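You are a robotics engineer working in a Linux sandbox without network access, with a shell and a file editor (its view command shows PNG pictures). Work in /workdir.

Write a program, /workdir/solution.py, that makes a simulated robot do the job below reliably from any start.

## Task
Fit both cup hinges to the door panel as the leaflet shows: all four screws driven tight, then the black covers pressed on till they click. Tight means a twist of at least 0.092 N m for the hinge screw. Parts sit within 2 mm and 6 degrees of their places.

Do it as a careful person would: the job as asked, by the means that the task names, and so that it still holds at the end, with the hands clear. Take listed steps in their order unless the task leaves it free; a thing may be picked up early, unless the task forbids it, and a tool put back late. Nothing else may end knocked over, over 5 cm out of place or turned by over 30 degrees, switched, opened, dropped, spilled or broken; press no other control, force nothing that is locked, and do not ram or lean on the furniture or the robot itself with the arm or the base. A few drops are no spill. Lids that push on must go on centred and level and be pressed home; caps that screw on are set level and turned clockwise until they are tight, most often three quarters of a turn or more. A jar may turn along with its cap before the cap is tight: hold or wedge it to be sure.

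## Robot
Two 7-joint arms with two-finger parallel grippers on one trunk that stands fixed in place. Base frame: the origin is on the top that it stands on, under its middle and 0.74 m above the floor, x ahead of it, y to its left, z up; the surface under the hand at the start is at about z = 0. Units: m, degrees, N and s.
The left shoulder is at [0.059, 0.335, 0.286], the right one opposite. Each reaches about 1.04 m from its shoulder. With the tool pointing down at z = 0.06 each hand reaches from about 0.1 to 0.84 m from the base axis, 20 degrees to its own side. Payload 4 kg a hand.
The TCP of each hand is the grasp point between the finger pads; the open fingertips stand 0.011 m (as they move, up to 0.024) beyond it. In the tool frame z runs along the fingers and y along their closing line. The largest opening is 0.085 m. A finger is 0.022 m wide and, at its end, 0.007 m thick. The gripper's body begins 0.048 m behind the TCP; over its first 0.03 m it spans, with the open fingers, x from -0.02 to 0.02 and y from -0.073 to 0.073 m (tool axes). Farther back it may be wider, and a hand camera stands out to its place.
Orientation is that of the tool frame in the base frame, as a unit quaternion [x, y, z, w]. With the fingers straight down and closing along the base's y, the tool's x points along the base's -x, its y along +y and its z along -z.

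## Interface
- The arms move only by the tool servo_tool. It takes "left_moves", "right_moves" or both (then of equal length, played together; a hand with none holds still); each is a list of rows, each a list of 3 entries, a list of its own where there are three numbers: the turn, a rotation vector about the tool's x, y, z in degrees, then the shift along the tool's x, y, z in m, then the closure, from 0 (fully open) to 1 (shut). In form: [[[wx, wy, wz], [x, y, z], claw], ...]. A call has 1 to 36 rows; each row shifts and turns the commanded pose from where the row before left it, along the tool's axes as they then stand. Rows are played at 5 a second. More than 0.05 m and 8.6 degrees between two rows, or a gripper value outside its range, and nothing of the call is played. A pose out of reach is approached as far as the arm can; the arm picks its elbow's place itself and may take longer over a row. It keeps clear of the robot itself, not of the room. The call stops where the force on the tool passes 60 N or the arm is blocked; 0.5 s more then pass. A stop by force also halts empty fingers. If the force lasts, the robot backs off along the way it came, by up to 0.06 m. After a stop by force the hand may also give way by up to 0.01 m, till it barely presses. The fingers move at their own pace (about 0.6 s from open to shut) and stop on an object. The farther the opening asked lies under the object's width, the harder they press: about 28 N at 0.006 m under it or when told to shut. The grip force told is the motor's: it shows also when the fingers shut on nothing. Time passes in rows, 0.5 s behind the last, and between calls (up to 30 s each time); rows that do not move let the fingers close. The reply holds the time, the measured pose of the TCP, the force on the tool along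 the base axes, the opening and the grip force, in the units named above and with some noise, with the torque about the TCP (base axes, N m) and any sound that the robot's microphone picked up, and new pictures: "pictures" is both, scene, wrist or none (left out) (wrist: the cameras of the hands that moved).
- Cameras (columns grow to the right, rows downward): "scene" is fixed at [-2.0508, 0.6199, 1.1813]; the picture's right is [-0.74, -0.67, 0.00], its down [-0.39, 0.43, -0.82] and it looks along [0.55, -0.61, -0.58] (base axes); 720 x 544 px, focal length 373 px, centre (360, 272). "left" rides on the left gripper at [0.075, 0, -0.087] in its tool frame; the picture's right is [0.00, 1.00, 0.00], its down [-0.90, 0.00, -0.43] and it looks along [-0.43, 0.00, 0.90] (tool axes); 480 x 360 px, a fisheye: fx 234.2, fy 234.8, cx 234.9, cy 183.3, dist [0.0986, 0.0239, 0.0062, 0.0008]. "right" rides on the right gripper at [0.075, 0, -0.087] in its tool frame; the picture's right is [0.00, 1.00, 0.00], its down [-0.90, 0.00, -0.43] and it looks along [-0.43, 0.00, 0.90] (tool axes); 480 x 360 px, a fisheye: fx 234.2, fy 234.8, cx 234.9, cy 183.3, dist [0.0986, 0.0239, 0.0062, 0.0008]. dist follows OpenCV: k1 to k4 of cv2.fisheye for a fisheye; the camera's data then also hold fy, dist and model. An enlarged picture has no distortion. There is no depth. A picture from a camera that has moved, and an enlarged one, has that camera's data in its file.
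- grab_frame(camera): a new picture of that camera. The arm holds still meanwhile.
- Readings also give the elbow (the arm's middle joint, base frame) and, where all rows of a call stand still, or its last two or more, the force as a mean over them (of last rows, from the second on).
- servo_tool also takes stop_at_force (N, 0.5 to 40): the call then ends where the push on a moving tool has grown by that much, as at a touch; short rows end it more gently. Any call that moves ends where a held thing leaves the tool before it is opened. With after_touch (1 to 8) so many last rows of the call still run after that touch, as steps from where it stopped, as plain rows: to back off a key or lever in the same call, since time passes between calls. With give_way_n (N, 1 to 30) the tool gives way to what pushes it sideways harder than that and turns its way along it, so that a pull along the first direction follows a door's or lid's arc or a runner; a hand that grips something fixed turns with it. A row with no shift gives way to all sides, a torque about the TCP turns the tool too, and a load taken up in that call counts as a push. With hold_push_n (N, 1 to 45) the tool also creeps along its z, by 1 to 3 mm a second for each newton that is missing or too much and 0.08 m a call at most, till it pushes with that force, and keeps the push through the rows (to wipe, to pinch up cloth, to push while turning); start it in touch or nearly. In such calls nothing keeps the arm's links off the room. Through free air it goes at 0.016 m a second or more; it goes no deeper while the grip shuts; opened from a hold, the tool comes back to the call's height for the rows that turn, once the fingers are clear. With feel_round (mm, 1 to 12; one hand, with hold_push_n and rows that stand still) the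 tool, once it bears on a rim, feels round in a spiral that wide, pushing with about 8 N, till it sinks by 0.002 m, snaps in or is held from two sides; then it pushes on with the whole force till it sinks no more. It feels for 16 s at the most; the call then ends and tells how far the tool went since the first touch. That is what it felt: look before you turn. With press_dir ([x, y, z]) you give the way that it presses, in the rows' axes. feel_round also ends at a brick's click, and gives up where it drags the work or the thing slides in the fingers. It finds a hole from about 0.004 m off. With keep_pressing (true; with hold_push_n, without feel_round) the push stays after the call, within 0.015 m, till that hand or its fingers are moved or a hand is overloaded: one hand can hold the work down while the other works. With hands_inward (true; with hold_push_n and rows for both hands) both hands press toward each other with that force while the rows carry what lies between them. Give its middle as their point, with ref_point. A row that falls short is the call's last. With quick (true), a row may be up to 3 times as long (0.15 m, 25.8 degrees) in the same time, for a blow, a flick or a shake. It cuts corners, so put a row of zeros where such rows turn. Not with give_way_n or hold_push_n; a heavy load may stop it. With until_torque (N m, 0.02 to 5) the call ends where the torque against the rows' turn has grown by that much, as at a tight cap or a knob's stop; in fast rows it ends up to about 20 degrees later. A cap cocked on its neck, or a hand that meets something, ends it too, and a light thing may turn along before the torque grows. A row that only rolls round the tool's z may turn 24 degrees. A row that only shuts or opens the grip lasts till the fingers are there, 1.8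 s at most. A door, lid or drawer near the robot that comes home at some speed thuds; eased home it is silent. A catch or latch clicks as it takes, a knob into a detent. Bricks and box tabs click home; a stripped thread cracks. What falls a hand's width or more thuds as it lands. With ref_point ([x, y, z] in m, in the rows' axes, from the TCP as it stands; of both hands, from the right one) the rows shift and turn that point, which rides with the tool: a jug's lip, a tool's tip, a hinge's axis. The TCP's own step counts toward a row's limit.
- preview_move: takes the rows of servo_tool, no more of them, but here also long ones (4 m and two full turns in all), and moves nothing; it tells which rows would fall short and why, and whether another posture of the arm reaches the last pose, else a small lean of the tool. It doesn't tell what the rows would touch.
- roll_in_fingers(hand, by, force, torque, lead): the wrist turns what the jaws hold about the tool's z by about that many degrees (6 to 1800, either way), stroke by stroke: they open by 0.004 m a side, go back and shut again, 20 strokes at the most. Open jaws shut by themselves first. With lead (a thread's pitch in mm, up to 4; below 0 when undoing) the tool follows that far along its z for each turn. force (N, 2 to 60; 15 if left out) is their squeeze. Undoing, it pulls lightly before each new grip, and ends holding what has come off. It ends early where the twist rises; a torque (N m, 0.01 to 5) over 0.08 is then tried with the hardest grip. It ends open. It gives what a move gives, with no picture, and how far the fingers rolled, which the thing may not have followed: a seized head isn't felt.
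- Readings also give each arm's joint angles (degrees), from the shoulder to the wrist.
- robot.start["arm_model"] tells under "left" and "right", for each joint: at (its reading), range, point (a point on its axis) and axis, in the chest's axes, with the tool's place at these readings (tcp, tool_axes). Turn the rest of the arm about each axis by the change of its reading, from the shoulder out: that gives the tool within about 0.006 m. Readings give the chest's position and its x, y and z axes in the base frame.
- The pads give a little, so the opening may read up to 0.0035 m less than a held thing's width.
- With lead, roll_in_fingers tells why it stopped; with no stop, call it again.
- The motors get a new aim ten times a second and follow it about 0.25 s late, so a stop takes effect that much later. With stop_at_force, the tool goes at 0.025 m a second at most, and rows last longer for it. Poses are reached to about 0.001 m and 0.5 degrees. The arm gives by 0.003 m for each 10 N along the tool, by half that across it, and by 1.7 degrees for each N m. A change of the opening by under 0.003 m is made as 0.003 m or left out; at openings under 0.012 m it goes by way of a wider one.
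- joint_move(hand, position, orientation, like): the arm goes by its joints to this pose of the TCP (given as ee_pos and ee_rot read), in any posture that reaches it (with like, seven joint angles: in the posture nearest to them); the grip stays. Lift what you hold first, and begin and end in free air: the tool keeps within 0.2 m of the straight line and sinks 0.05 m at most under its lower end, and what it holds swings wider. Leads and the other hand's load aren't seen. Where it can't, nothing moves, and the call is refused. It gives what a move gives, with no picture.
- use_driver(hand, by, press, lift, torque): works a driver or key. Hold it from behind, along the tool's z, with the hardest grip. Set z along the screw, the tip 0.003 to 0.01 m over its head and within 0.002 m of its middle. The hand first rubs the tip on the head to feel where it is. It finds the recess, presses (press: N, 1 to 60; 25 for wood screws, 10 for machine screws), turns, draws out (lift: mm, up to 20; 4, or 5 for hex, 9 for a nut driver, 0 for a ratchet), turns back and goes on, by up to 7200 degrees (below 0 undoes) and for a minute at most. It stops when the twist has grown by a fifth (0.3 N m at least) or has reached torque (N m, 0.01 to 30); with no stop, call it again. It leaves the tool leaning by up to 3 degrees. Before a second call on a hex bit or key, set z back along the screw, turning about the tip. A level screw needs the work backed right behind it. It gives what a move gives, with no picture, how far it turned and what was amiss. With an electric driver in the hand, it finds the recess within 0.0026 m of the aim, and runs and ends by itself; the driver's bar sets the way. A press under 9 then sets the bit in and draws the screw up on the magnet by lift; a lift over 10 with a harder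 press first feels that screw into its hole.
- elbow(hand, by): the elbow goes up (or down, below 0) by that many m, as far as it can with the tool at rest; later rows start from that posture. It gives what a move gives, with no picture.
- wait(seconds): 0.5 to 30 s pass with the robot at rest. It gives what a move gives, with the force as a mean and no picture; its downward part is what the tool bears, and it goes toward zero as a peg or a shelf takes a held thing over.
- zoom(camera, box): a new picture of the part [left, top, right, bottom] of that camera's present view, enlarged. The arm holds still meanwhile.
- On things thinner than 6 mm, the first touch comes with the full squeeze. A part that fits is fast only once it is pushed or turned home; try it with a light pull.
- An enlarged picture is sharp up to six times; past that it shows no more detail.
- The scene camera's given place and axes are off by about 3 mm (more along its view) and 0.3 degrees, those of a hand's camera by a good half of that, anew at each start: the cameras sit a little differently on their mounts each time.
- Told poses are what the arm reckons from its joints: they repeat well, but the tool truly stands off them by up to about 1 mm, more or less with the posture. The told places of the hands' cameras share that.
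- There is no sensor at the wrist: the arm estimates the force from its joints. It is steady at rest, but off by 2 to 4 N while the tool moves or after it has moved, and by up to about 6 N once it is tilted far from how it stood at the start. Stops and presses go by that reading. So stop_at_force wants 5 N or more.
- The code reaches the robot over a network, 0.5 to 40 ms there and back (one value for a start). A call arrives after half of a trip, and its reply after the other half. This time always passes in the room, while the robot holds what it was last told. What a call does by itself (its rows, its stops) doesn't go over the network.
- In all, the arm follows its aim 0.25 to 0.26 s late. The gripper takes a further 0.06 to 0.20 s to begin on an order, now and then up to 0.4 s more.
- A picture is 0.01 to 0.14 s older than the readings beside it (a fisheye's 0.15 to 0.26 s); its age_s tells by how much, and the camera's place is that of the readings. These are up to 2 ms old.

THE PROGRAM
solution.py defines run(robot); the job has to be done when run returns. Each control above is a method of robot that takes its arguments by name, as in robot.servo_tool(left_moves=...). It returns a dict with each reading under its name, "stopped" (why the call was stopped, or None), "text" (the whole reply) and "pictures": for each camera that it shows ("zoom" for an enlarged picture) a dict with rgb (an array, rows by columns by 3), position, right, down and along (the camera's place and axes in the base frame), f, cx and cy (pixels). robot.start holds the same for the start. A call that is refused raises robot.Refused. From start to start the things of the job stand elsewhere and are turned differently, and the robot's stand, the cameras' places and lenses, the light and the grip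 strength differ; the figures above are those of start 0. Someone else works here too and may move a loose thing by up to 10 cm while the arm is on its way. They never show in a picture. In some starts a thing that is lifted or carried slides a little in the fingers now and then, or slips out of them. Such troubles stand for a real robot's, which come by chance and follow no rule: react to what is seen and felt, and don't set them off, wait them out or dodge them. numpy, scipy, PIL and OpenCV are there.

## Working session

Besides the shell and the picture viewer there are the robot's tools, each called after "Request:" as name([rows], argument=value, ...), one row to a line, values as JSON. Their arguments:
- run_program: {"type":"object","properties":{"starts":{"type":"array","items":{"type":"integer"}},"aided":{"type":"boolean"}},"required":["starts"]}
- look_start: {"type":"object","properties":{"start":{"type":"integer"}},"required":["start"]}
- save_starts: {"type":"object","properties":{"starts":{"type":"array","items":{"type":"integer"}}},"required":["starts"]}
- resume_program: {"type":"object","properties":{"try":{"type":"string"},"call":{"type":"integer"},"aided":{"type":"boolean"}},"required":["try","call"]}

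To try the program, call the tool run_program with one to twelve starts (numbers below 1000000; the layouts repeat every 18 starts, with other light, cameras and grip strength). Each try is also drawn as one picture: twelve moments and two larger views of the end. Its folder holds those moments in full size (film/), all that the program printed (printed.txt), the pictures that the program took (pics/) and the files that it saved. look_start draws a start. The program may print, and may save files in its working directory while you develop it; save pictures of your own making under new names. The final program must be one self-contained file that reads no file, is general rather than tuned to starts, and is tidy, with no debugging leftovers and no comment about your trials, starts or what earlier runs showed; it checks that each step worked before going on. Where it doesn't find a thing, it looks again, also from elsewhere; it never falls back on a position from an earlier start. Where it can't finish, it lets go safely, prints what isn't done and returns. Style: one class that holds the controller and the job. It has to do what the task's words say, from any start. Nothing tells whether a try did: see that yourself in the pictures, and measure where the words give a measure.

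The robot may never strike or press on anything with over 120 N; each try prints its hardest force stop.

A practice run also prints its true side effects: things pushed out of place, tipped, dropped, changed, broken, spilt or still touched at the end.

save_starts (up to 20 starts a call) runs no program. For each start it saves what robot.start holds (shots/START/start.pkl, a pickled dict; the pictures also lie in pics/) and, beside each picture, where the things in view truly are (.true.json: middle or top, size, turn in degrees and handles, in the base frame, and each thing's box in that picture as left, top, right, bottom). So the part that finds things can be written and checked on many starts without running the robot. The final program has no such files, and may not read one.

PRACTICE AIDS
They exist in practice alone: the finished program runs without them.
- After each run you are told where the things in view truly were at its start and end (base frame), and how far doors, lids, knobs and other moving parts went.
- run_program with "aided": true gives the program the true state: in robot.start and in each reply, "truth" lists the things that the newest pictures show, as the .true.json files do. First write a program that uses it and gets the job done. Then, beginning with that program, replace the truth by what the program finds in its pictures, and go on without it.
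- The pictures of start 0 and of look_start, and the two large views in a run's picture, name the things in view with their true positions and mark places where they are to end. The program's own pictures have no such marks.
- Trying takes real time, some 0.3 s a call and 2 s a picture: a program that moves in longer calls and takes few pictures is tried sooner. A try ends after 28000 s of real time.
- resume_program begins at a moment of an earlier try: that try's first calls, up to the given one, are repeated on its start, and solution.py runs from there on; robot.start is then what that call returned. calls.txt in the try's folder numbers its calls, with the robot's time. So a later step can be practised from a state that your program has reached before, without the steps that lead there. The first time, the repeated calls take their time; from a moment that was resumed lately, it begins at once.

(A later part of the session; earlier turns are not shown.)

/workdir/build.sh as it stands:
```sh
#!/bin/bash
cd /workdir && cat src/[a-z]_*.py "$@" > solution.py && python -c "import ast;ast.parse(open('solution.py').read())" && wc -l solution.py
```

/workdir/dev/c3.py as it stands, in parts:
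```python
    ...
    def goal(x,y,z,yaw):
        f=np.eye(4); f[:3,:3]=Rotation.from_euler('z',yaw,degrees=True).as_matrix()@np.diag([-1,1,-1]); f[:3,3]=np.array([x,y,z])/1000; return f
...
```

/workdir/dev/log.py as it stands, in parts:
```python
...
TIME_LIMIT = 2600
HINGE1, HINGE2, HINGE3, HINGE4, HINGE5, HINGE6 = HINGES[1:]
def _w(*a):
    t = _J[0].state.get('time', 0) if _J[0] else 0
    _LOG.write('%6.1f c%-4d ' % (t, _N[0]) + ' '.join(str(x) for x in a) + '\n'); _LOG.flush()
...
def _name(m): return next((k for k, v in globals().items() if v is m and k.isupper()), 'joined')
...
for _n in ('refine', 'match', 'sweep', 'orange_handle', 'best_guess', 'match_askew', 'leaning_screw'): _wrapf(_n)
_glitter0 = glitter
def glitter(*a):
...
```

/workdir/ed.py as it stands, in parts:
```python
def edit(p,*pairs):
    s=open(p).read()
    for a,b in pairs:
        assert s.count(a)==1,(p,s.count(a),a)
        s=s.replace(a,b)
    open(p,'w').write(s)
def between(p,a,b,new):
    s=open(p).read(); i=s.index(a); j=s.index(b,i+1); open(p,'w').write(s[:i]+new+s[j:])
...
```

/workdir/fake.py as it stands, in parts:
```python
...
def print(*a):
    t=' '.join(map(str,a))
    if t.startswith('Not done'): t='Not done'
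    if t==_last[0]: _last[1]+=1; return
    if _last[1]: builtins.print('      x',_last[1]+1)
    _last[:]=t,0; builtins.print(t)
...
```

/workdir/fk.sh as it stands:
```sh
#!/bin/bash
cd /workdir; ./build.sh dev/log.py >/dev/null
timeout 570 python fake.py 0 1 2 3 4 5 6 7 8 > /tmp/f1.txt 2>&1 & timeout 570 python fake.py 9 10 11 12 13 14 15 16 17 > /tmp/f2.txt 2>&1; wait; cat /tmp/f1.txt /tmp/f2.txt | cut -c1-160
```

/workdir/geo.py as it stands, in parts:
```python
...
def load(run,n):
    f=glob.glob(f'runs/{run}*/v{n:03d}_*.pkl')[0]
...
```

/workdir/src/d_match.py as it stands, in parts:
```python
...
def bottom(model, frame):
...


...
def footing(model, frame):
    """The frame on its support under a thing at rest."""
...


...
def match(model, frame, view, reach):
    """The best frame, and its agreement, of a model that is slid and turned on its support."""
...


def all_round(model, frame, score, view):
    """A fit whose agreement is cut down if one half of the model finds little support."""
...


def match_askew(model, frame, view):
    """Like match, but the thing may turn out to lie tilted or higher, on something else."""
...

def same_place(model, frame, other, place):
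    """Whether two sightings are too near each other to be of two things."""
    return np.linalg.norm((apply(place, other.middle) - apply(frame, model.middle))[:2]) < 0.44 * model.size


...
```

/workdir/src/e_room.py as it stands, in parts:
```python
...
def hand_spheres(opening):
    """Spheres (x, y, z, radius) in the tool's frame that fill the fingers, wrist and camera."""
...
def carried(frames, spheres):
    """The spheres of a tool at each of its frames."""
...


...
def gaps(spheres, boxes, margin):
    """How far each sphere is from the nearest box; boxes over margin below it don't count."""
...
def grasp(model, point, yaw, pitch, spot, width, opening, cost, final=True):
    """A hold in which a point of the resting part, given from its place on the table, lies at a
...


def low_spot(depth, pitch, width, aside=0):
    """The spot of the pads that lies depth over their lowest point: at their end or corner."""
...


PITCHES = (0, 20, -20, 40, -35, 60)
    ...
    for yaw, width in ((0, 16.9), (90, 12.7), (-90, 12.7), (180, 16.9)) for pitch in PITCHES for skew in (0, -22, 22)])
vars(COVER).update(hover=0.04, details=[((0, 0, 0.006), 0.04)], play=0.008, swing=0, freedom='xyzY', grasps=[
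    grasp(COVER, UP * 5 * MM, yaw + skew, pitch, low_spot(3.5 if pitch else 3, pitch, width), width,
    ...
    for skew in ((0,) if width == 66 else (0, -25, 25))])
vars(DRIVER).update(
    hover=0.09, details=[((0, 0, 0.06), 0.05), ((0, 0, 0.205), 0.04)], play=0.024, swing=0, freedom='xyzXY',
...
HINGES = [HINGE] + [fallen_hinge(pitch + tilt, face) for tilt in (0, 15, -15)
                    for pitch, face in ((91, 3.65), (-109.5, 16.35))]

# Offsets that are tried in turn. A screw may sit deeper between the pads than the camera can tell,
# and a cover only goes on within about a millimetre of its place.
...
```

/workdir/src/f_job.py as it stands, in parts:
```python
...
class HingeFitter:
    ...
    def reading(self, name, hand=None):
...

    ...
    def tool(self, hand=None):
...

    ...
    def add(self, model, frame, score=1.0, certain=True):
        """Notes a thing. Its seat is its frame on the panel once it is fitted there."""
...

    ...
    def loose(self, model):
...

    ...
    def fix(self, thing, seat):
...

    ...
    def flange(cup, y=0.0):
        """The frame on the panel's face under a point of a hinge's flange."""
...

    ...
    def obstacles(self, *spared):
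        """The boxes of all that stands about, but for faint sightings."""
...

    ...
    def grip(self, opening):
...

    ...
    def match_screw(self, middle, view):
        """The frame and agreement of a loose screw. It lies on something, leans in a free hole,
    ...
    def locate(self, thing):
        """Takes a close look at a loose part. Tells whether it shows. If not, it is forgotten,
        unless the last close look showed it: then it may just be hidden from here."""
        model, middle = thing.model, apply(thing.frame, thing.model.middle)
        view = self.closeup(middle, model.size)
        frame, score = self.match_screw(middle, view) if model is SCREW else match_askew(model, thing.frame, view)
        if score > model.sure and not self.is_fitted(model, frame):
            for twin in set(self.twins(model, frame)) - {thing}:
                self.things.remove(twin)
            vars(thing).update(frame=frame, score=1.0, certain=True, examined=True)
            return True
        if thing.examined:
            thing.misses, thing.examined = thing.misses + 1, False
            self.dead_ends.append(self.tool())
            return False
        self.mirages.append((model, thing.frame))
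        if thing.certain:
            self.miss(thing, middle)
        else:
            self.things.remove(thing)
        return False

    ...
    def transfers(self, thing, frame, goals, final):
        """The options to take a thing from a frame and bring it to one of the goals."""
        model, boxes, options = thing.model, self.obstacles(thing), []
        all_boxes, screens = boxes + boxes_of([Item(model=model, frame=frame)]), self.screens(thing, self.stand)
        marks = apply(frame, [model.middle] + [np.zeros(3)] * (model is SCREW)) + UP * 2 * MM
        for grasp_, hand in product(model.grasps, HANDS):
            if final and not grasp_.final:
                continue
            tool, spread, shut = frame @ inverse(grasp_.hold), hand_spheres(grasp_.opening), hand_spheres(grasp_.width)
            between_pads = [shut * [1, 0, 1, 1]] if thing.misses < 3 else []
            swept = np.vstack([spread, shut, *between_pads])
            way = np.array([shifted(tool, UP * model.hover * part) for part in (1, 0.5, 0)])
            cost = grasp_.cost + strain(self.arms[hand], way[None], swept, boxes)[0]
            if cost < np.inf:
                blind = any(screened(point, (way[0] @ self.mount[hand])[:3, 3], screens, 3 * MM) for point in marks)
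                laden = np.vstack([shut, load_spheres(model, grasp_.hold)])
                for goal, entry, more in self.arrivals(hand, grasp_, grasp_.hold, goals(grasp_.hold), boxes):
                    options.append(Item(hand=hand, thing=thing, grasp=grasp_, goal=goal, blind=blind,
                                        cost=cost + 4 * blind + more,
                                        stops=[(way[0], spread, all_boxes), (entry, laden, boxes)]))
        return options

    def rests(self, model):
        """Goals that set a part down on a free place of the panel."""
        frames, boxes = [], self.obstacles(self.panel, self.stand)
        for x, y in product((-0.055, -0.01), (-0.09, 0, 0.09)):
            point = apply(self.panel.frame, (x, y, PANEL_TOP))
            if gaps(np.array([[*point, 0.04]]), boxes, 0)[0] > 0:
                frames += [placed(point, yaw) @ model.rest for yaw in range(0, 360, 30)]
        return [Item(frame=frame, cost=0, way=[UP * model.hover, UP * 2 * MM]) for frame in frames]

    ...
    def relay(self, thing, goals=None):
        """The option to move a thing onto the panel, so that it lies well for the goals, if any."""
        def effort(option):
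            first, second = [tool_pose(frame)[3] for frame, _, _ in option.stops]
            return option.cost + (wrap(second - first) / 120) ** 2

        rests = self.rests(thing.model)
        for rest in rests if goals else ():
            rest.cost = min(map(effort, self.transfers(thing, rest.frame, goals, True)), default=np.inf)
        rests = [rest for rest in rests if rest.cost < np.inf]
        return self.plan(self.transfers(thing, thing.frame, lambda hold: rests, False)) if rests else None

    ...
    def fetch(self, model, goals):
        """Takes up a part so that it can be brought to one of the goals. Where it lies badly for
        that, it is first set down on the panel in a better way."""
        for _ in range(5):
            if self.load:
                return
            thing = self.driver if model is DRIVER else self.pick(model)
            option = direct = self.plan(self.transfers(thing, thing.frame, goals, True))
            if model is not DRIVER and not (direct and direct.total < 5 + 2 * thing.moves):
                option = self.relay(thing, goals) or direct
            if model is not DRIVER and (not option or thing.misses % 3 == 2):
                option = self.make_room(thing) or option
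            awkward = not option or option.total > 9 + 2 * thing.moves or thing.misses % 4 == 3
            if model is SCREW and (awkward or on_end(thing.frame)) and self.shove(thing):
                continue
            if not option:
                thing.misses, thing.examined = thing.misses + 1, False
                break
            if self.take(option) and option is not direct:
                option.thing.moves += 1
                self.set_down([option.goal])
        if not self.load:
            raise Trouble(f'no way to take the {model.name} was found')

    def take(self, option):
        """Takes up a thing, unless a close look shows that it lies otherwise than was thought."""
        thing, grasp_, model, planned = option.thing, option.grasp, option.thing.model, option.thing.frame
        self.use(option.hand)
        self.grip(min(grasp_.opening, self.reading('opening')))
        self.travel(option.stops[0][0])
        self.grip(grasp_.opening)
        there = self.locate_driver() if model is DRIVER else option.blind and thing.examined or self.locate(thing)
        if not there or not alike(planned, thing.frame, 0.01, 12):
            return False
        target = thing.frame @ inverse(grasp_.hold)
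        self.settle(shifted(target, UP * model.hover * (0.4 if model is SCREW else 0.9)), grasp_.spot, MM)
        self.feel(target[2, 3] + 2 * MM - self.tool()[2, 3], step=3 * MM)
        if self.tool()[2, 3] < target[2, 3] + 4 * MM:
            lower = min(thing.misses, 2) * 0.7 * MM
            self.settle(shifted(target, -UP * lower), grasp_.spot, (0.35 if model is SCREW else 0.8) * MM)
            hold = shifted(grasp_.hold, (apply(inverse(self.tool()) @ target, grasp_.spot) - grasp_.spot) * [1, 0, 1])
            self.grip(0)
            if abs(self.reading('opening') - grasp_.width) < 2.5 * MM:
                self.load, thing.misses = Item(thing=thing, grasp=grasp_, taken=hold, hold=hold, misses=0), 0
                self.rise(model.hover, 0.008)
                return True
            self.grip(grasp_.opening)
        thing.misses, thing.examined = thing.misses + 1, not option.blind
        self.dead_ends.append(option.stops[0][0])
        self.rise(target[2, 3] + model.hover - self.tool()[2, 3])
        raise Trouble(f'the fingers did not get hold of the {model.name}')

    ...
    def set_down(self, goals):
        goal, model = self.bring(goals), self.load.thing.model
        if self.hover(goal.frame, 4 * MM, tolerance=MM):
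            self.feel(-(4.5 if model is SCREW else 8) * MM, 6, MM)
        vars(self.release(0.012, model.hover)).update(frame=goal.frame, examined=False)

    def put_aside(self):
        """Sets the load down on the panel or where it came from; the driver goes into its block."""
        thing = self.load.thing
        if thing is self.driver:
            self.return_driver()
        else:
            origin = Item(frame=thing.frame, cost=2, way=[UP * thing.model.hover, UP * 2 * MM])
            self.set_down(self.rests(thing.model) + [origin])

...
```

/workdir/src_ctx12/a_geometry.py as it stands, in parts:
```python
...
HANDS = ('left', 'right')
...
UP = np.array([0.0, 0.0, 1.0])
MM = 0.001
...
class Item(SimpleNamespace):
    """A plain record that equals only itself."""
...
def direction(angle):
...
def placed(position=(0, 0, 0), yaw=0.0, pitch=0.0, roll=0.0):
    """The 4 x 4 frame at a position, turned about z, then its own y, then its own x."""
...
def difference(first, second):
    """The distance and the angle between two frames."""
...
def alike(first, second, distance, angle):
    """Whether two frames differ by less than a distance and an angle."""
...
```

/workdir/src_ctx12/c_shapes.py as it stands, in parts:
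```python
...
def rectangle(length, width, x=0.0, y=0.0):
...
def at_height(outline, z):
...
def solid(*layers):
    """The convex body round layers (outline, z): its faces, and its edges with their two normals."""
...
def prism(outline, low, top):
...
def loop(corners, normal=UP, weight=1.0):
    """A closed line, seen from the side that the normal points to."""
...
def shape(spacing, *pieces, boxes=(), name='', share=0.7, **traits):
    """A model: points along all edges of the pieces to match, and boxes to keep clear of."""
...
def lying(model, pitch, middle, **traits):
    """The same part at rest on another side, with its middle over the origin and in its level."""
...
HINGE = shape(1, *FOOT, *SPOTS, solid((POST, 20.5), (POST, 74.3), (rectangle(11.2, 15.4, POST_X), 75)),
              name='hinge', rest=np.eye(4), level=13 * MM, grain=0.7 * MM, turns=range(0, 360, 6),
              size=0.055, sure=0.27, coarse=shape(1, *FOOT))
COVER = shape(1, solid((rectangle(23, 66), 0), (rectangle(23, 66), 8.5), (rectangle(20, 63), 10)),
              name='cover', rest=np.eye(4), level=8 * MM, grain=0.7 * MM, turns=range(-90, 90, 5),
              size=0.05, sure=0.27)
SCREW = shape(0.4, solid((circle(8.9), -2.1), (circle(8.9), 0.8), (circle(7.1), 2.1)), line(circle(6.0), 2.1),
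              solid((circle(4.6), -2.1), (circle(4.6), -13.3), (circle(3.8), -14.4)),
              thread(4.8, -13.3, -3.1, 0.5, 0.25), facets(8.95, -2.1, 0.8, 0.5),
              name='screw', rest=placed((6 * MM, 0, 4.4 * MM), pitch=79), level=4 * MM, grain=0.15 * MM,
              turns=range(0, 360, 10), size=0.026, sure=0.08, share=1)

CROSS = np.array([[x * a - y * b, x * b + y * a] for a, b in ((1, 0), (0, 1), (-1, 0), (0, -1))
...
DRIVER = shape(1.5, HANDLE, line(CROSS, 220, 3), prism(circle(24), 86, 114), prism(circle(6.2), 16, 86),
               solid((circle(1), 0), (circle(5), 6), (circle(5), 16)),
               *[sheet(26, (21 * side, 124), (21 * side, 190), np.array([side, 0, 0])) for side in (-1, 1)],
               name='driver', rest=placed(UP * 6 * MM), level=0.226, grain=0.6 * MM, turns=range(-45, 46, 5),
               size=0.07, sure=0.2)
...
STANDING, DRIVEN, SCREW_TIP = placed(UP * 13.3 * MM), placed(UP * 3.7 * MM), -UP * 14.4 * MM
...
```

View /workdir/pics/m1.png

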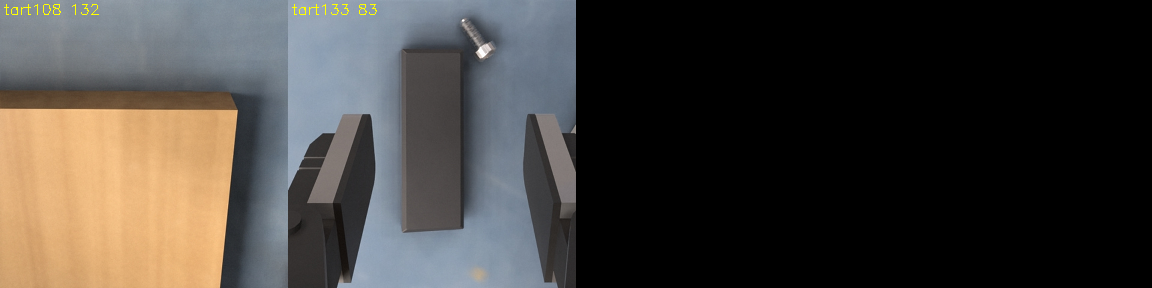

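```bash
cd /workdir && python - <<'E'
from ed import *
edit('/workdir/src/c_shapes.py',
("""              size=0.05, sure=0.27)
SCREW =""","""              size=0.05, sure=0.27)
HOLLOW_COVER = shape(1, *[prism(rectangle(2.1, 66, x), 0, 8) for x in (-10.45, 10.45)],
                     *[prism(rectangle(18.8, 2.2, 0, y), 0, 8) for y in (-31.9, 31.9)],
                     solid((rectangle(23, 66), 8), (rectangle(20, 63), 10)),
                     loop(at_height(rectangle(18.6, 61.4), 7.9), -UP, 2), boxes=[(-11.5, 11.5, -33, 33, 0, 10)],
                     name='cover', grain=COVER.grain, turns=COVER.turns, size=COVER.size, sure=0.3)
SCREW ="""))
edit('/workdir/src/d_match.py',
('''def same_place(''','''def likeliest_side(model, sides, frame, view):
    """Which of its sides a part rests on, as a model and a frame. In doubt it stays as it was thought."""
    ground = footing(model, frame)
    fits = {side: all_round(side, *match(side, ground @ side.rest, view, 0.017), view) for side in sides}
    best = max(sides, key=lambda side: fits[side][1])
    return (best, fits[best][0]) if 0.85 * fits[best][1] > max(fits[model][1], best.sure) else (model, frame)


def same_place('''))
E_='/workdir/src/e_room.py'
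between(E_,"vars(COVER).update(","vars(DRIVER)","")
edit(E_,
("""# Offsets that are tried in turn.""",'''
def cover_grasps(model, breadth):
    """Holds on a cover's ends or flanks. It can only be fitted when held upright by its ends."""
    return [grasp(model, UP * 5 * MM, yaw + skew, pitch, low_spot(3.5 if pitch else 3, pitch, width), width,
                  width + 19 + abs(skew) / 4, abs(pitch) / 40 + abs(skew) / 10,
                  model is COVER and width == 66 and not pitch)
            for yaw, width in ((0, 66), (90, breadth), (-90, breadth), (180, 66)) for pitch in PITCHES
            for skew in ((0,) if width == 66 else (0, -25, 25))]


def turning_grasps(model):
    """Holds on the ends of a flat cover with which it can also be stood on a flank."""
    return [grasp(model, (direction(yaw) * offset + UP * 5) * MM, yaw, pitch, low_spot(3.5, pitch, 66), 66, 85, 0, False)
            for yaw in (0, 180) for pitch, offset in ((55, 4.5), (45, 6.5), (-35, -8))]


def fallen_cover(pitch, breadth, righted):
    """A cover on a flank or on its back. A quarter turn brings it onto one of its righted sides."""
    model = lying(HOLLOW_COVER, pitch, (0, 0, 5), hover=0.04, righted=righted)
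    model.grasps = cover_grasps(model, breadth) + turning_grasps(model if pitch == 180 else COVER)
    return model


vars(COVER).update(hover=0.04, details=[((0, 0, 0.006), 0.04)], play=0.008, swing=0, freedom='xyzY',
                   grasps=cover_grasps(COVER, 23))
ON_FLANKS = [fallen_cover(pitch, 10, [COVER]) for pitch in (90, -90)]
COVERS = [COVER, *ON_FLANKS, fallen_cover(180, 23, ON_FLANKS)]

# Offsets that are tried in turn.'''))
edit(J,
("""        frame, score = self.match_screw(middle, view) if model is SCREW else match_askew(model, thing.frame, view)
""","""        model, frame = likeliest_side(model, COVERS, thing.frame, view) if model in COVERS else (model, thing.frame)
        frame, score = self.match_screw(middle, view) if model is SCREW else match_askew(model, frame, view)
"""),
("vars(thing).update(frame=frame, score=1.0, certain=True, examined=True)","vars(thing).update(model=model, frame=frame, score=1.0, certain=True, examined=True)"),
("self.mirages.append((model, thing.frame))","self.mirages.append((thing.model, thing.frame))"),
("""            between_pads = [shut * [1, 0, 1, 1]] if thing.misses < 3 else []
""","""            between_pads = [] if thing.misses >= 3 or on_flange else [shut * [1, 0, 1, 1]]
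"""),
("""        for grasp_, hand in product(model.grasps, HANDS):
""","""        on_flange = model is COVER and any(alike(placed(frame[:3, 3]), self.panel.frame @ self.flange(cup), 0.01, 90)
                                           for cup in self.cups)
        for grasp_, hand in product(model.grasps, HANDS):
"""),
('''    def rests(self, model):
''','''    def rests(self, model, cost=0):
'''),
("return [Item(frame=frame, cost=0, way=[UP * model.hover, UP * 2 * MM]) for frame in frames]","return [Item(model=model, frame=frame, cost=cost, way=[UP * model.hover, UP * 2 * MM]) for frame in frames]"),
('''        """The option to move a thing onto the panel, so that it lies well for the goals, if any."""
''','''        """The option to move a thing onto the panel, so that it lies well for the goals, if any.
        A fallen cover is given a quarter turn on the way, if that can be done."""
'''),
("""        rests = self.rests(thing.model)
        for rest in rests if goals else ():
""","""        righted = getattr(thing.model, 'righted', [])
        rests = self.rests(thing.model, 8 * bool(righted)) + [rest for side in righted for rest in self.rests(side)]
        for rest in rests if goals and not righted else ():
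"""),
("""        for _ in range(5):
            if self.load:""","""        for _ in range(7):
            if self.load:"""),
("""        self.grip(min(grasp_.opening, self.reading('opening')))
""","""        roomy = gaps(carried(self.tool(), hand_spheres(grasp_.opening)), self.obstacles(), 0.01).min() > 0.01
        self.grip(grasp_.opening if roomy else min(grasp_.opening, self.reading('opening')))
"""),
("update(frame=goal.frame, examined=False)","update(model=goal.model, frame=goal.frame, examined=False)"),
("origin = Item(frame=thing.frame, cost=2,","origin = Item(model=thing.model, frame=thing.frame, cost=2,"),
)
E
grep -n '.\{121,\}' src/*.py; sed -n '/^def fallen_hinge/,$p' src/e_room.py | head -24; cat fake.py
```

```text
src/e_room.py:196:    return [grasp(model, (direction(yaw) * offset + UP * 5) * MM, yaw, pitch, low_spot(3.5, pitch, 66), 66, 85, 0, False)
def fallen_hinge(pitch, face):
    """A hinge that has tipped over, so that a face of its post is on top. It is taken by the post."""
    model = lying(HINGE, pitch, (face, 0, 35), size=0.065, hover=0.05)
    post = apply(model.rest, (POST_X * MM, 0, 0.045))
    model.grasps = [grasp(model, post, yaw, lean, low_spot(5, lean, 16.9), 16.9, 34, 0.3 - abs(lean) / 200)
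                    for yaw in (0, 180) for lean in (0, 25, -25, 45, -45, 60)]
    return model


# A fallen hinge lies flat on one of two sides, or with one of its ends up on something.
HINGES = [HINGE] + [fallen_hinge(pitch + tilt, face) for tilt in (0, 15, -15)
                    for pitch, face in ((91, 3.65), (-109.5, 16.35))]


def cover_grasps(model, breadth):
    """Holds on a cover's ends or flanks. It can only be fitted when held upright by its ends."""
    return [grasp(model, UP * 5 * MM, yaw + skew, pitch, low_spot(3.5 if pitch else 3, pitch, width), width,
                  width + 19 + abs(skew) / 4, abs(pitch) / 40 + abs(skew) / 10,
                  model is COVER and width == 66 and not pitch)
            for yaw, width in ((0, 66), (90, breadth), (-90, breadth), (180, 66)) for pitch in PITCHES
            for skew in ((0,) if width == 66 else (0, -25, 25))]


def turning_grasps(model):
# kinematic stand-in for the robot with perfect sight: exercises the planner only
import sys,pickle,time,glob,types
exec(compile(open('/workdir/solution.py').read().split('# ======== development')[0],'solution.py','exec'))
np.set_printoptions(precision=3,suppress=True,linewidth=170)
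class Fake:
    class Refused(Exception): pass
    def __init__(s,start):
        s.start=start; s.state={k:v for k,v in start.items() if k not in('pictures',)}; s.arms={h:arm_model(start,h) for h in HANDS}
        s.q={h:np.radians(start[h+'_joint angles']) for h in HANDS}; s.width=0; s.t=0
    def reply(s,stopped=None):
        for h in HANDS:
            f=forward(s.arms[h],s.q[h][None])[0][0]; s.state[h+'_ee_pos']=f[:3,3].tolist(); s.state[h+'_ee_rot']=Rotation.from_matrix(f[:3,:3]).as_quat().tolist(); s.state[h+'_joint angles']=np.degrees(s.q[h]).tolist()
        s.state['time']=s.t
        return dict(s.state,stopped=stopped,heard='click snap')
    def servo_tool(s,left_moves=None,right_moves=None,**k):
        h='left' if left_moves else 'right'; rows=left_moves or right_moves; a=s.arms[h]
        f=forward(a,s.q[h][None])[0][0]; F=[]
        for w,t,c in rows:
            assert np.linalg.norm(w)<=8.6 and np.linalg.norm(t)<=.05,(w,t)
            d=placed(t); d[:3,:3]=Rotation.from_rotvec(w,degrees=True).as_matrix(); f=f@d; F.append(f)
        q,_,m=follow(a,s.q[h][None],np.array(F+[f])[None]); s.q[h]=q[0,-1]; s.t+=len(rows)/5+.5
        sl=np.degrees(np.minimum(q-a.limits[:,0],a.limits[:,1]-q)).min()
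        if sl<1: print('   LIMIT',h,np.degrees(s.q[h]).round())
        s.state[h+'_opening']=max(.085*(1-c),s.width if c==1 else 0); return s.reply()
    def preview_move(s,**k): return {}
    def wait(s,**k): return s.reply()
    def solve(s,h,f,q):
        s.q[h]=follow(s.arms[h],np.radians(q)[None],np.array([f]*8)[None])[0][0,-1]; return s.reply()
    def joint_move(s,hand,position,orientation,like):
        print('   joint_move',hand,np.degrees(s.q[hand]).round(),np.round(s.state[hand+'_ee_pos'],2)); f=placed(position); f[:3,:3]=Rotation.from_quat(orientation).as_matrix(); return s.solve(hand,f,np.array(like,float))
    def elbow(s,hand,by):
        a=s.arms[hand]; q=s.q[hand]; f=forward(a,q[None])[0][0]
        for _ in range(150):
            _,J,pl=forward(a,q[None]); n=np.linalg.svd(J[0])[2][-1]*.03
            c=max((q+n,q-n),key=lambda x:forward(a,x[None])[2][0,3,2])
            c=follow(a,c[None],f[None,None])[0][0,-1]
            if forward(a,c[None])[2][0,3,2]<=pl[0,3,2] or np.minimum(c-a.limits[:,0],a.limits[:,1]-c).min()<.05: break
            q=c
        if V: print('   elbow',np.degrees(s.q[hand]).round(),np.degrees(q).round())
        s.q[hand]=q; return s.reply()
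def world(n):
    import lay
    T=lay.things(n)
    if n<9: T+=[t for v in pickle.load(open(f'runs/016_start{36+n}/views.pkl','rb')) for t in v['truth']]
    if glob.glob(f'truth/{n}.pkl'): T=pickle.load(open(f'truth/{n}.pkl','rb'))
    return list({(t['name'],tuple(np.round(t['centre'][:2],2))):t for t in T}.values())
class Blind(HingeFitter):
    def calibrate(s): pass
    def overview(s): print('   look',s.hand[0],tool_pose(s.tool()).round(2)) if V else 0
    def tiles(s,p): return []
    def T(s,name): return [t for t in s.truth if t['name'].startswith(name)]
    def find_panel(s,spots):
        s.look_over(spots[0]); t=s.T('lamin')[0]; s.panel=s.panel or s.add(PANEL,placed((*t['centre'][:2],0),t['yaw']+90)); return []
    def find_furnishings(s,views):
        w=np.array([*s.T('plywood')[0]['centre'][:2],0]); L=s.T('door hinges'); L=np.array([*L[0]['centre'][:2],0]) if L else w+(.15,.435,0)
        s.add(LEAFLET,placed(L-(.0965,0,0),0,36.2)); s.add(RACK,placed(w-(.087,0,0))); s.add(SCREW_BLOCK,placed(w+(-.277,.435,0)))
        s.block=s.add(BLOCK,placed(w+(-.042,.653,0))); s.driver=s.add(DRIVER,s.block.frame@DRIVER.rest); s.add(HAND_TOOLS,s.block.frame)
        s.wall.frame=placed((L[0]+.0935,0,0)); s.unseen.frame=placed((0,w[1]-.1,0))
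    def find_parts(s,tiles,hinges):
        if s.loose(COVER): return
        for t in s.T('cup hinge')[:2]: s.add(HINGE,placed((*t['centre'][:2],0),t['yaw']+90))
        for t in s.T('hinge cover')[:2]: s.add(COVER,placed((*t['centre'][:2],0),t['yaw']+90))
        for t in s.T('hinge screw')[:4]: s.add(SCREW,placed((*t['centre'][:2],0.01*(t['centre'][2]>.01)),t['yaw']+180)@SCREW.rest)
        while len(s.loose(SCREW))<4: s.add(SCREW,placed((.2,s.panel.frame[1,3]-.2-.03*len(s.loose(SCREW)),0))@SCREW.rest)
    def locate(s,thing): thing.examined=True; return True
    def locate_driver(s): return True
    def locate_load(s): return True
    def locate_panel(s,seat): pass
    def locate_screw(s,hole): return hole.screw is not None
    def closeup(s,*a): pass
    def shove(s,t):
        a=t.frame[:2,3]*1000; s.robot.width=.009; r=super().shove(t); print("  shove",r,a.round(),(t.frame[:2,3]*1000).round(),s.hand); return r
    def take(s,o):
        s.robot.width=o.grasp.width
        print('  take',o.thing.model.name,(o.thing.frame[:2,3]*1000).round(),o.hand[0],'pose',tool_pose(o.stops[0][0])[3:].round(),'->',tool_pose(o.stops[1][0])[3:].round(),'cost %.1f'%o.total,'RELAY' if len(o.goal.way)==2 else '','%.0fs'%(time.process_time()-T0)) if V or o.total>6 else s.line.append(o.thing.model.name[0]+o.hand[0]+'*'*(len(o.goal.way)==2))
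        return super().take(o)
    def feel(s,height,force=8,step=4*MM):
        if s.load:
            m=s.load.thing.model; z=(s.tool()@s.load.hold)[2,3]; height=max(height,{HINGE:.0065,SCREW:.0224 if (s.tool()@s.load.hold)[2,2]<.9 else .0313,DRIVER:.006,COVER:.018}[m]-z)
        return super().feel(height,force,step)
    def call(s,name,**k):
        if name=='use_driver': s.rise(-.019); return s.state
        return super().call(name,**k)
refine=lambda m,f,*a,**k:(f,1.0)
match=lambda m,f,*a,**k:(f,1.0)
best_fit=lambda fits:(l:=list(fits))[len(l)//2]
V=len(sys.argv)==2
import builtins
_last=['',0]
def print(*a):
    t=' '.join(map(str,a))
    if t.startswith('Not done'): t='Not done'
    if t==_last[0]: _last[1]+=1; return
    if _last[1]: builtins.print('      x',_last[1]+1)
    _last[:]=t,0; builtins.print(t)
for n in map(int,sys.argv[1:]):
    T0=time.process_time(); r=Fake(pickle.load(open(f'shots/{n}/start.pkl','rb'))); j=Blind(r); j.truth=world(n); j.line=[]
    print('layout',n); j.run(); print('  ',' '.join(j.line),'sim %.0f cpu %.0f'%(r.t,time.process_time()-T0))
```

```bash
cd /workdir && python - <<'E'
from ed import *
edit(J,("""        on_flange = model is COVER and any(alike(placed(frame[:3, 3]), self.panel.frame @ self.flange(cup), 0.01, 90)
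                                           for cup in self.cups)
""","""        on_flange = model is COVER and any(difference(frame, self.panel.frame @ self.flange(cup))[0] < 0.01
                                           for cup in self.cups)
"""))
edit('/workdir/src/e_room.py',("""    return [grasp(model, (direction(yaw) * offset + UP * 5) * MM, yaw, pitch, low_spot(3.5, pitch, 66), 66, 85, 0, False)
""","""    return [grasp(model, (direction(yaw) * offset + UP * 5) * MM, yaw, pitch, low_spot(3.5, pitch, 66),
                  66, 85, 0, False)
"""))
edit('fake.py',("""s.add(COVER,placed((*t['centre'][:2],0),t['yaw']+90))
""","""s.add(CV,placed((*t['centre'][:2],0),t['yaw']+90)@CV.rest)
"""),
("""height=max(height,{HINGE:.0065,SCREW:.0224 if (s.tool()@s.load.hold)[2,2]<.9 else .0313,DRIVER:.006,COVER:.018}[m]-z)""",
"""height=max(height,.018-bottom(m,s.tool()@s.load.hold) if m in COVERS else {HINGE:.0065,SCREW:.0224 if (s.tool()@s.load.hold)[2,2]<.9 else .0313,DRIVER:.006}[m]-z)"""),
("V=len(sys.argv)==2","import os\nCV=COVERS[int(os.environ.get('CV',0))]\nV=len(sys.argv)==2"),
("def locate(s,thing): thing.examined=True; return True","""def locate(s,thing): thing.examined=True; return True
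    def survey(s):
        super().survey()
        if CV is not COVER:
            for c,h in zip(s.cups,s.loose(HINGE)): c.hinge=h; s.fix(h,c.seat)
            for o,h in zip(s.holes,s.loose(SCREW)): o.screw=h; o.tight=True; s.fix(h,s.flange(o.cup,o.y)@DRIVEN)"""),
("o.thing.model.name[0]+o.hand[0]+","o.thing.model.name[0]+(str(COVERS.index(o.thing.model)) if o.thing.model in COVERS[1:] else '')+o.hand[0]+"),
("print('  take',o.thing.model.name,","print('  take',o.thing.model.name,o.thing.model in COVERS and COVERS.index(o.thing.model),"))
edit('dev/log.py',("HINGE1, HINGE2, HINGE3, HINGE4, HINGE5, HINGE6 = HINGES[1:]","HINGE1, HINGE2, HINGE3, HINGE4, HINGE5, HINGE6 = HINGES[1:]; COVER1, COVER2, COVER3 = COVERS[1:]"),
("_glitter0 = glitter","""_side0 = likeliest_side
def likeliest_side(model, sides, frame, view):
    r = _side0(model, sides, frame, view); _w('   side', _name(model), '->', _name(r[0])); return r
_glitter0 = glitter"""))
edit('lib.py',("= HINGES[1:]","= HINGES[1:]; COVER1, COVER2, COVER3 = COVERS[1:]"))
E
./build.sh dev/log.py; CV=3 python fake.py 17 | grep -v look
```

```text
1982 solution.py
layout 17
   elbow [ 49.  13. -39.  94.   8.  68.   0.] [85.  9.  6. 96. -3. 67. 11.]
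   elbow [  5.  15.  79.  92. -15.  85.  20.] [-49.   7.   7.  91.  -1.  82.   2.]
   elbow [-60. -16. -42. 115. -14.  70.  23.] [ -5. -11.  -3. 116.  -1.  67.   3.]
  take cover 3 [ 289. -150.] r pose [-91. -35.] -> [-30.  55.] cost 1.7 RELAY 9s
   elbow [  9.  81. -66.  73.  14.  65.  97.] [ 37.  62.   2.  74. -51.  80. 141.]
  take cover 1 [304. 152.] r pose [150.   0.] -> [150.   0.] cost 9.8 RELAY 13s
   elbow [ 79.  44.  40.  97. -35.  52. -54.] [ 55.  39.   2.  96.  -2.  44. -82.]
  take cover 1 [349.  62.] r pose [-30. -45.] -> [-30.  45.] cost 1.0 RELAY 18s
   elbow [ 12.  75. -65.  77.  20.  61.  89.] [ 41.  56.   2.  78. -46.  72. 136.]
  take cover 0 [300. 155.] r pose [-30.   0.] -> [0. 0.] cost 3.1  19s
  take cover 3 [  96. -109.] l pose [-19.  45.] -> [ 60. -45.] cost 2.9 RELAY 23s
   elbow [  5.  15.  79.  93. -14.  84.  19.] [-50.   7.   7.  91.  -1.  82.   2.]
  take cover 1 [342.  61.] l pose [-120.  -35.] -> [30. 55.] cost 1.6 RELAY 28s
   elbow [  5.  63. -35.  90. -18.  64. 131.] [ 26.  56.   2.  91. -45.  77. 154.]
  take cover 0 [300. -25.] l pose [30.  0.] -> [0. 0.] cost 4.4  30s
   elbow [ -1.  11.  67.  92. -10.  83.  14.] [-50.   7.   7.  91.  -1.  82.   2.]
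    sim 316 cpu 30
```

```bash
cd /workdir && (CV=3 timeout 560 python fake.py 0 1 2 3 4 5 6 7 8 > /tmp/f1.txt 2>&1 & CV=3 timeout 560 python fake.py 9 10 11 12 13 14 15 16 > /tmp/f2.txt 2>&1; wait; cat /tmp/f1.txt /tmp/f2.txt | grep -v joint_move | cut -c1-130); python mkres.py 043_start143 9999 "self.move_panel(placed((0.353,0.064,0))); self.hand='right'; self.grip(0.085); self.calibrate(); self.grip(0.0156); self.hand='left'; self.grip(0.085); self.calibrate(); self.miss(self.loose(COVER)[0],np.array([0.32,-0.02])); self.setbacks=1; self.late=lambda: self.state['time']>1600" >/dev/null && ./build.sh dev/log.py dev/resume.py
```

```text
layout 0
  take cover 2 [298. 201.] r pose [-60.   0.] -> [0. 0.] cost 8.6 RELAY 11s
  take cover 2 [300. 115.] r pose [-90.   0.] -> [-90.   0.] cost 8.9 RELAY 14s
  take cover 3 [ 490. -203.] r pose [-34.   0.] -> [0. 0.] cost 9.3 RELAY 23s
   c3r* c2r* cr c3l* c1r* cr sim 378 cpu 33
layout 1
   c3r* c2r* cr c3l* c1l* cl sim 273 cpu 23
layout 2
  take cover 1 [297. 155.] r pose [150.   0.] -> [150.   0.] cost 9.9 RELAY 12s
  take cover 1 [297. 155.] r pose [150.   0.] -> [150.   0.] cost 10.1 RELAY 25s
   c3r* c1r* cr c3r* c1r* cr sim 334 cpu 31
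layout 3
  take cover 3 [ 201. -223.] r pose [-34.  45.] -> [  0. -45.] cost 6.1 RELAY 13s
   c3r* c1r* cr c1l* cl sim 272 cpu 18
layout 4
  take cover 2 [285. 261.] r pose [-60.   0.] -> [-60.   0.] cost 9.0 RELAY 11s
  take cover 1 [330. 262.] r pose [120.   0.] -> [-180.    0.] cost 9.8 RELAY 25s
   c3r* c2r* cr c3r* c1r* cr sim 320 cpu 30
layout 5
   c3l* c1l* cl c3l* c1l* cl sim 240 cpu 16
layout 6
  take cover 1 [298. 148.] r pose [150.   0.] -> [150.   0.] cost 9.8 RELAY 26s
   c3l* c2l* cl c3r* c1r* cr sim 325 cpu 33
layout 7
  take cover 3 [ 29. -98.] l pose [ 7. 60.] -> [-25.  60.] cost 15.5 RELAY 3s
  take cover 1 [188. 163.] r pose [-120.    0.] -> [-150.    0.] cost 9.5 RELAY 11s
  take cover 1 [233.  71.] r pose [-150.    0.] -> [-90.   0.] cost 8.2 RELAY 14s
  take cover 1 [188. 165.] r pose [-90.   0.] -> [-150.    0.] cost 8.2 RELAY 17s
  take cover 1 [233.  71.] r pose [-150.    0.] -> [-90.   0.] cost 8.2 RELAY 21s
  take cover 1 [188. 165.] r pose [-90.   0.] -> [-150.    0.] cost 8.2 RELAY 23s
Trying to press the cover on the right hinge: no way to take the cover was found.
  take cover 1 [233.  71.] r pose [-60.   0.] -> [-60.   0.] cost 8.3 RELAY 26s
  take cover 1 [186. 161.] r pose [-60.   0.] -> [-150.    0.] cost 8.3 RELAY 28s
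  take cover 2 [188. 163.] r pose [-120.    0.] -> [-90.   0.] cost 9.5 RELAY 43s
  take cover 2 [235.  76.] r pose [-90.   0.] -> [-90.   0.] cost 8.2 RELAY 47s
  take cover 2 [188. 165.] r pose [-90.   0.] -> [-90.   0.] cost 8.2 RELAY 49s
  take cover 2 [235.  76.] r pose [-90.   0.] -> [-90.   0.] cost 8.2 RELAY 52s
  take cover 2 [188. 165.] r pose [-90.   0.] -> [-90.   0.] cost 8.2 RELAY 54s
  take cover 2 [235.  76.] r pose [-90.   0.] -> [-90.   0.] cost 8.2 RELAY 57s
Trying to press the cover on the left hinge: no way to take the cover was found.
  take cover 2 [188. 165.] r pose [0. 0.] -> [0. 0.] cost 8.3 RELAY 60s
  take cover 2 [190.  75.] r pose [-90.   0.] -> [-30.   0.] cost 8.4 RELAY 63s
   c3r* c1r* cr c3r* c2l* cl sim 676 cpu 68
layout 8
  take cover 3 [ 99. -64.] l pose [163. -20.] -> [120. -20.] cost 9.3 RELAY 5s
  take cover 1 [245. 120.] r pose [-150.    0.] -> [-150.    0.] cost 10.0 RELAY 14s
  take cover 2 [247. 124.] r pose [0. 0.] -> [0. 0.] cost 8.4 RELAY 32s
   c3l* c1r* cr c3r* c2l* cr sim 371 cpu 39
layout 9
  take cover 1 [280. 170.] r pose [150.   0.] -> [150.   0.] cost 9.6 RELAY 14s
  take cover 3 [118. -60.] l pose [-172.    0.] -> [180.   0.] cost 10.3 RELAY 25s
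   c3r* c1r* cr c3l* c2l* cl sim 345 cpu 36
layout 10
  take cover 2 [326. 144.] r pose [-30.   0.] -> [0. 0.] cost 8.4 RELAY 12s
  take cover 1 [372.  64.] r pose [-120.    0.] -> [90.  0.] cost 8.9 RELAY 29s
   c3r* c2l* cl c3r* c1r* cr sim 344 cpu 34
layout 11
  take cover 1 [287. 137.] r pose [150.   0.] -> [150.   0.] cost 9.8 RELAY 13s
  take cover 3 [119. -74.] l pose [157.   0.] -> [180.   0.] cost 10.2 RELAY 21s
  take cover 2 [336.  51.] l pose [150.   0.] -> [90.  0.] cost 8.7 RELAY 30s
   c3r* c1r* cr c3l* c2r* cr sim 382 cpu 36
layout 12
  take cover 2 [295. 157.] r pose [-30.   0.] -> [0. 0.] cost 8.4 RELAY 10s
   c3r* c2l* cl c3l* c2l* cl sim 312 cpu 30
layout 13
  take cover 1 [325. 231.] r pose [-60.   0.] -> [-90.   0.] cost 8.7 RELAY 22s
   c3l* c1l* cl c3r* c1r* cr sim 296 cpu 28
layout 14
  take cover 1 [304. 156.] r pose [150.   0.] -> [150.   0.] cost 9.9 RELAY 11s
  take cover 2 [304. 156.] r pose [-30.   0.] -> [0. 0.] cost 8.4 RELAY 28s
   c3r* c1r* cr c3r* c2l* cl sim 339 cpu 36
layout 15
  take cover 3 [141. -18.] l pose [179.   0.] -> [180.   0.] cost 9.8 RELAY 15s
  take cover 2 [278. 190.] r pose [-30.   0.] -> [-180.    0.] cost 10.3 RELAY 25s
   c3l* c1l* cl c3l* c2r* cr sim 332 cpu 31
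layout 16
  take cover 1 [309. 157.] r pose [150.   0.] -> [150.   0.] cost 9.8 RELAY 13s
   c3r* c1r* cr c3r* c1r* cr sim 295 cpu 27
2008 solution.py
```

Request:
resume_program(try="045_start161", call=661, aided=true)

```text
start 161: the program ran to its end; ended at 1660 s after 341 calls; force stops 0; side effects: none; picture: runs/047_start161/film.png
truly, at the start (base frame, m): laminated door panel middle [0.355, 0.065, 0.009], turned -90.0 degrees; cup hinge middle [0.344, -0.209, 0.038], turned -94.0 degrees; cup hinge middle [0.409, -0.146, 0.038], turned 61.0 degrees; hinge screw middle [0.142, 0.149, 0.003], turned -104.0 degrees; hinge screw middle [0.218, -0.085, 0.003], turned -170.0 degrees; hinge screw middle [0.232, 0.191, 0.003], turned -26.0 degrees; hinge screw middle [0.171, -0.096, 0.003], turned 145.0 degrees; hinge cover middle [0.289, -0.15, 0.005], turned -1.0 degrees; hinge cover middle [0.096, -0.109, 0.005], turned -109.0 degrees; electric cross screwdriver middle [0.43, 0.282, 0.159], turned 0.0 degrees; way bar (green end pushed in: it drives in; red: o middle [0.43, 0.277, 0.108], slid to 0.005 (shut -0.005, open 0.005); door hinges leaflet middle [0.606, 0.122, 0.133], turned -91.0 degrees; electric cross screwdriver shaft middle [0.43, 0.283, 0.055], turned to -0.0 degrees (shut 0.0, open 360.0); tool block middle [0.43, 0.283, 0.035], turned 0.0 degrees; plywood drawer bottom middle [0.472, -0.37, 0.084], turned -90.0 degrees; short divider middle [0.367, -0.37, 0.032], turned -90.0 degrees
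truly, at the end (base frame, m): laminated door panel middle [0.36, 0.066, 0.009], turned -91.0 degrees; cup hinge middle [0.439, 0.149, 0.044], turned -91.0 degrees; cup hinge middle [0.435, -0.021, 0.044], turned -92.0 degrees; hinge cover middle [0.426, -0.021, 0.023], turned -92.0 degrees; hinge cover middle [0.433, 0.164, 0.029], turned -106.0 degrees; oak drawer front middle [0.239, -0.615, 0.031], turned -90.0 degrees; left drawer side middle [0.381, -0.78, 0.031], turned -92.0 degrees; short divider middle [0.295, -0.37, 0.032], turned -90.0 degrees; short divider middle [0.331, -0.37, 0.032], turned -90.0 degrees; short divider middle [0.367, -0.37, 0.032], turned -90.0 degrees; plywood drawer bottom middle [0.472, -0.37, 0.084], turned -90.0 degrees; electric cross screwdriver middle [0.43, 0.281, 0.159], turned 0.0 degrees; long divider middle [0.403, -0.37, 0.032], turned -90.0 degrees; cross screwdriver middle [0.35, 0.363, 0.015], turned 0.0 degrees; divider rack middle [0.385, -0.37, 0.013], turned -90.0 degrees; long divider middle [0.439, -0.37, 0.032], turned -90.0 degrees
truly, parts that move: way bar (green end pushed in: it drives in; red: o slides from -5 (shut) to 5 (open) mm: 5 at the start, 5 to 5 on the way, 5 at the end; electric cross screwdriver shaft turns from 0 (shut) to 360 (open) degrees: -0 at the start, -7777.9 to -0 on the way, -7777.9 at the end
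solution.py:594: UserWarning: Gimbal lock detected. Setting third angle to zero since it is not possible to uniquely determine all angles.
  fits = {side: all_round(side, *match(side, ground @ side.rest, view, 0.017), view) for side in sides}
Trying to press the cover on the left hinge: the cover did not click.
Trying to press the cover on the left hinge: no way to take the cover was found.
Trying to press the cover on the left hinge: the cover slipped out of the fingers.
Trying to press the cover on the left hinge: the cover did not click.
Trying to press the cover on the left hinge: the fingers did not get hold of the cover.
Trying to press the cover on the left hinge: the fingers did not get hold of the cover.
Trying to press the cover on the left hinge: the fingers did not get hold of the cover.
Trying to press the cover on the left hinge: no way to take the cover was found.
Trying to press the cover on the left hinge: no loose cover was found.
Not done: press the cover on the left hinge.
sim 1660.5 real 1764 calls [339, 60]
```

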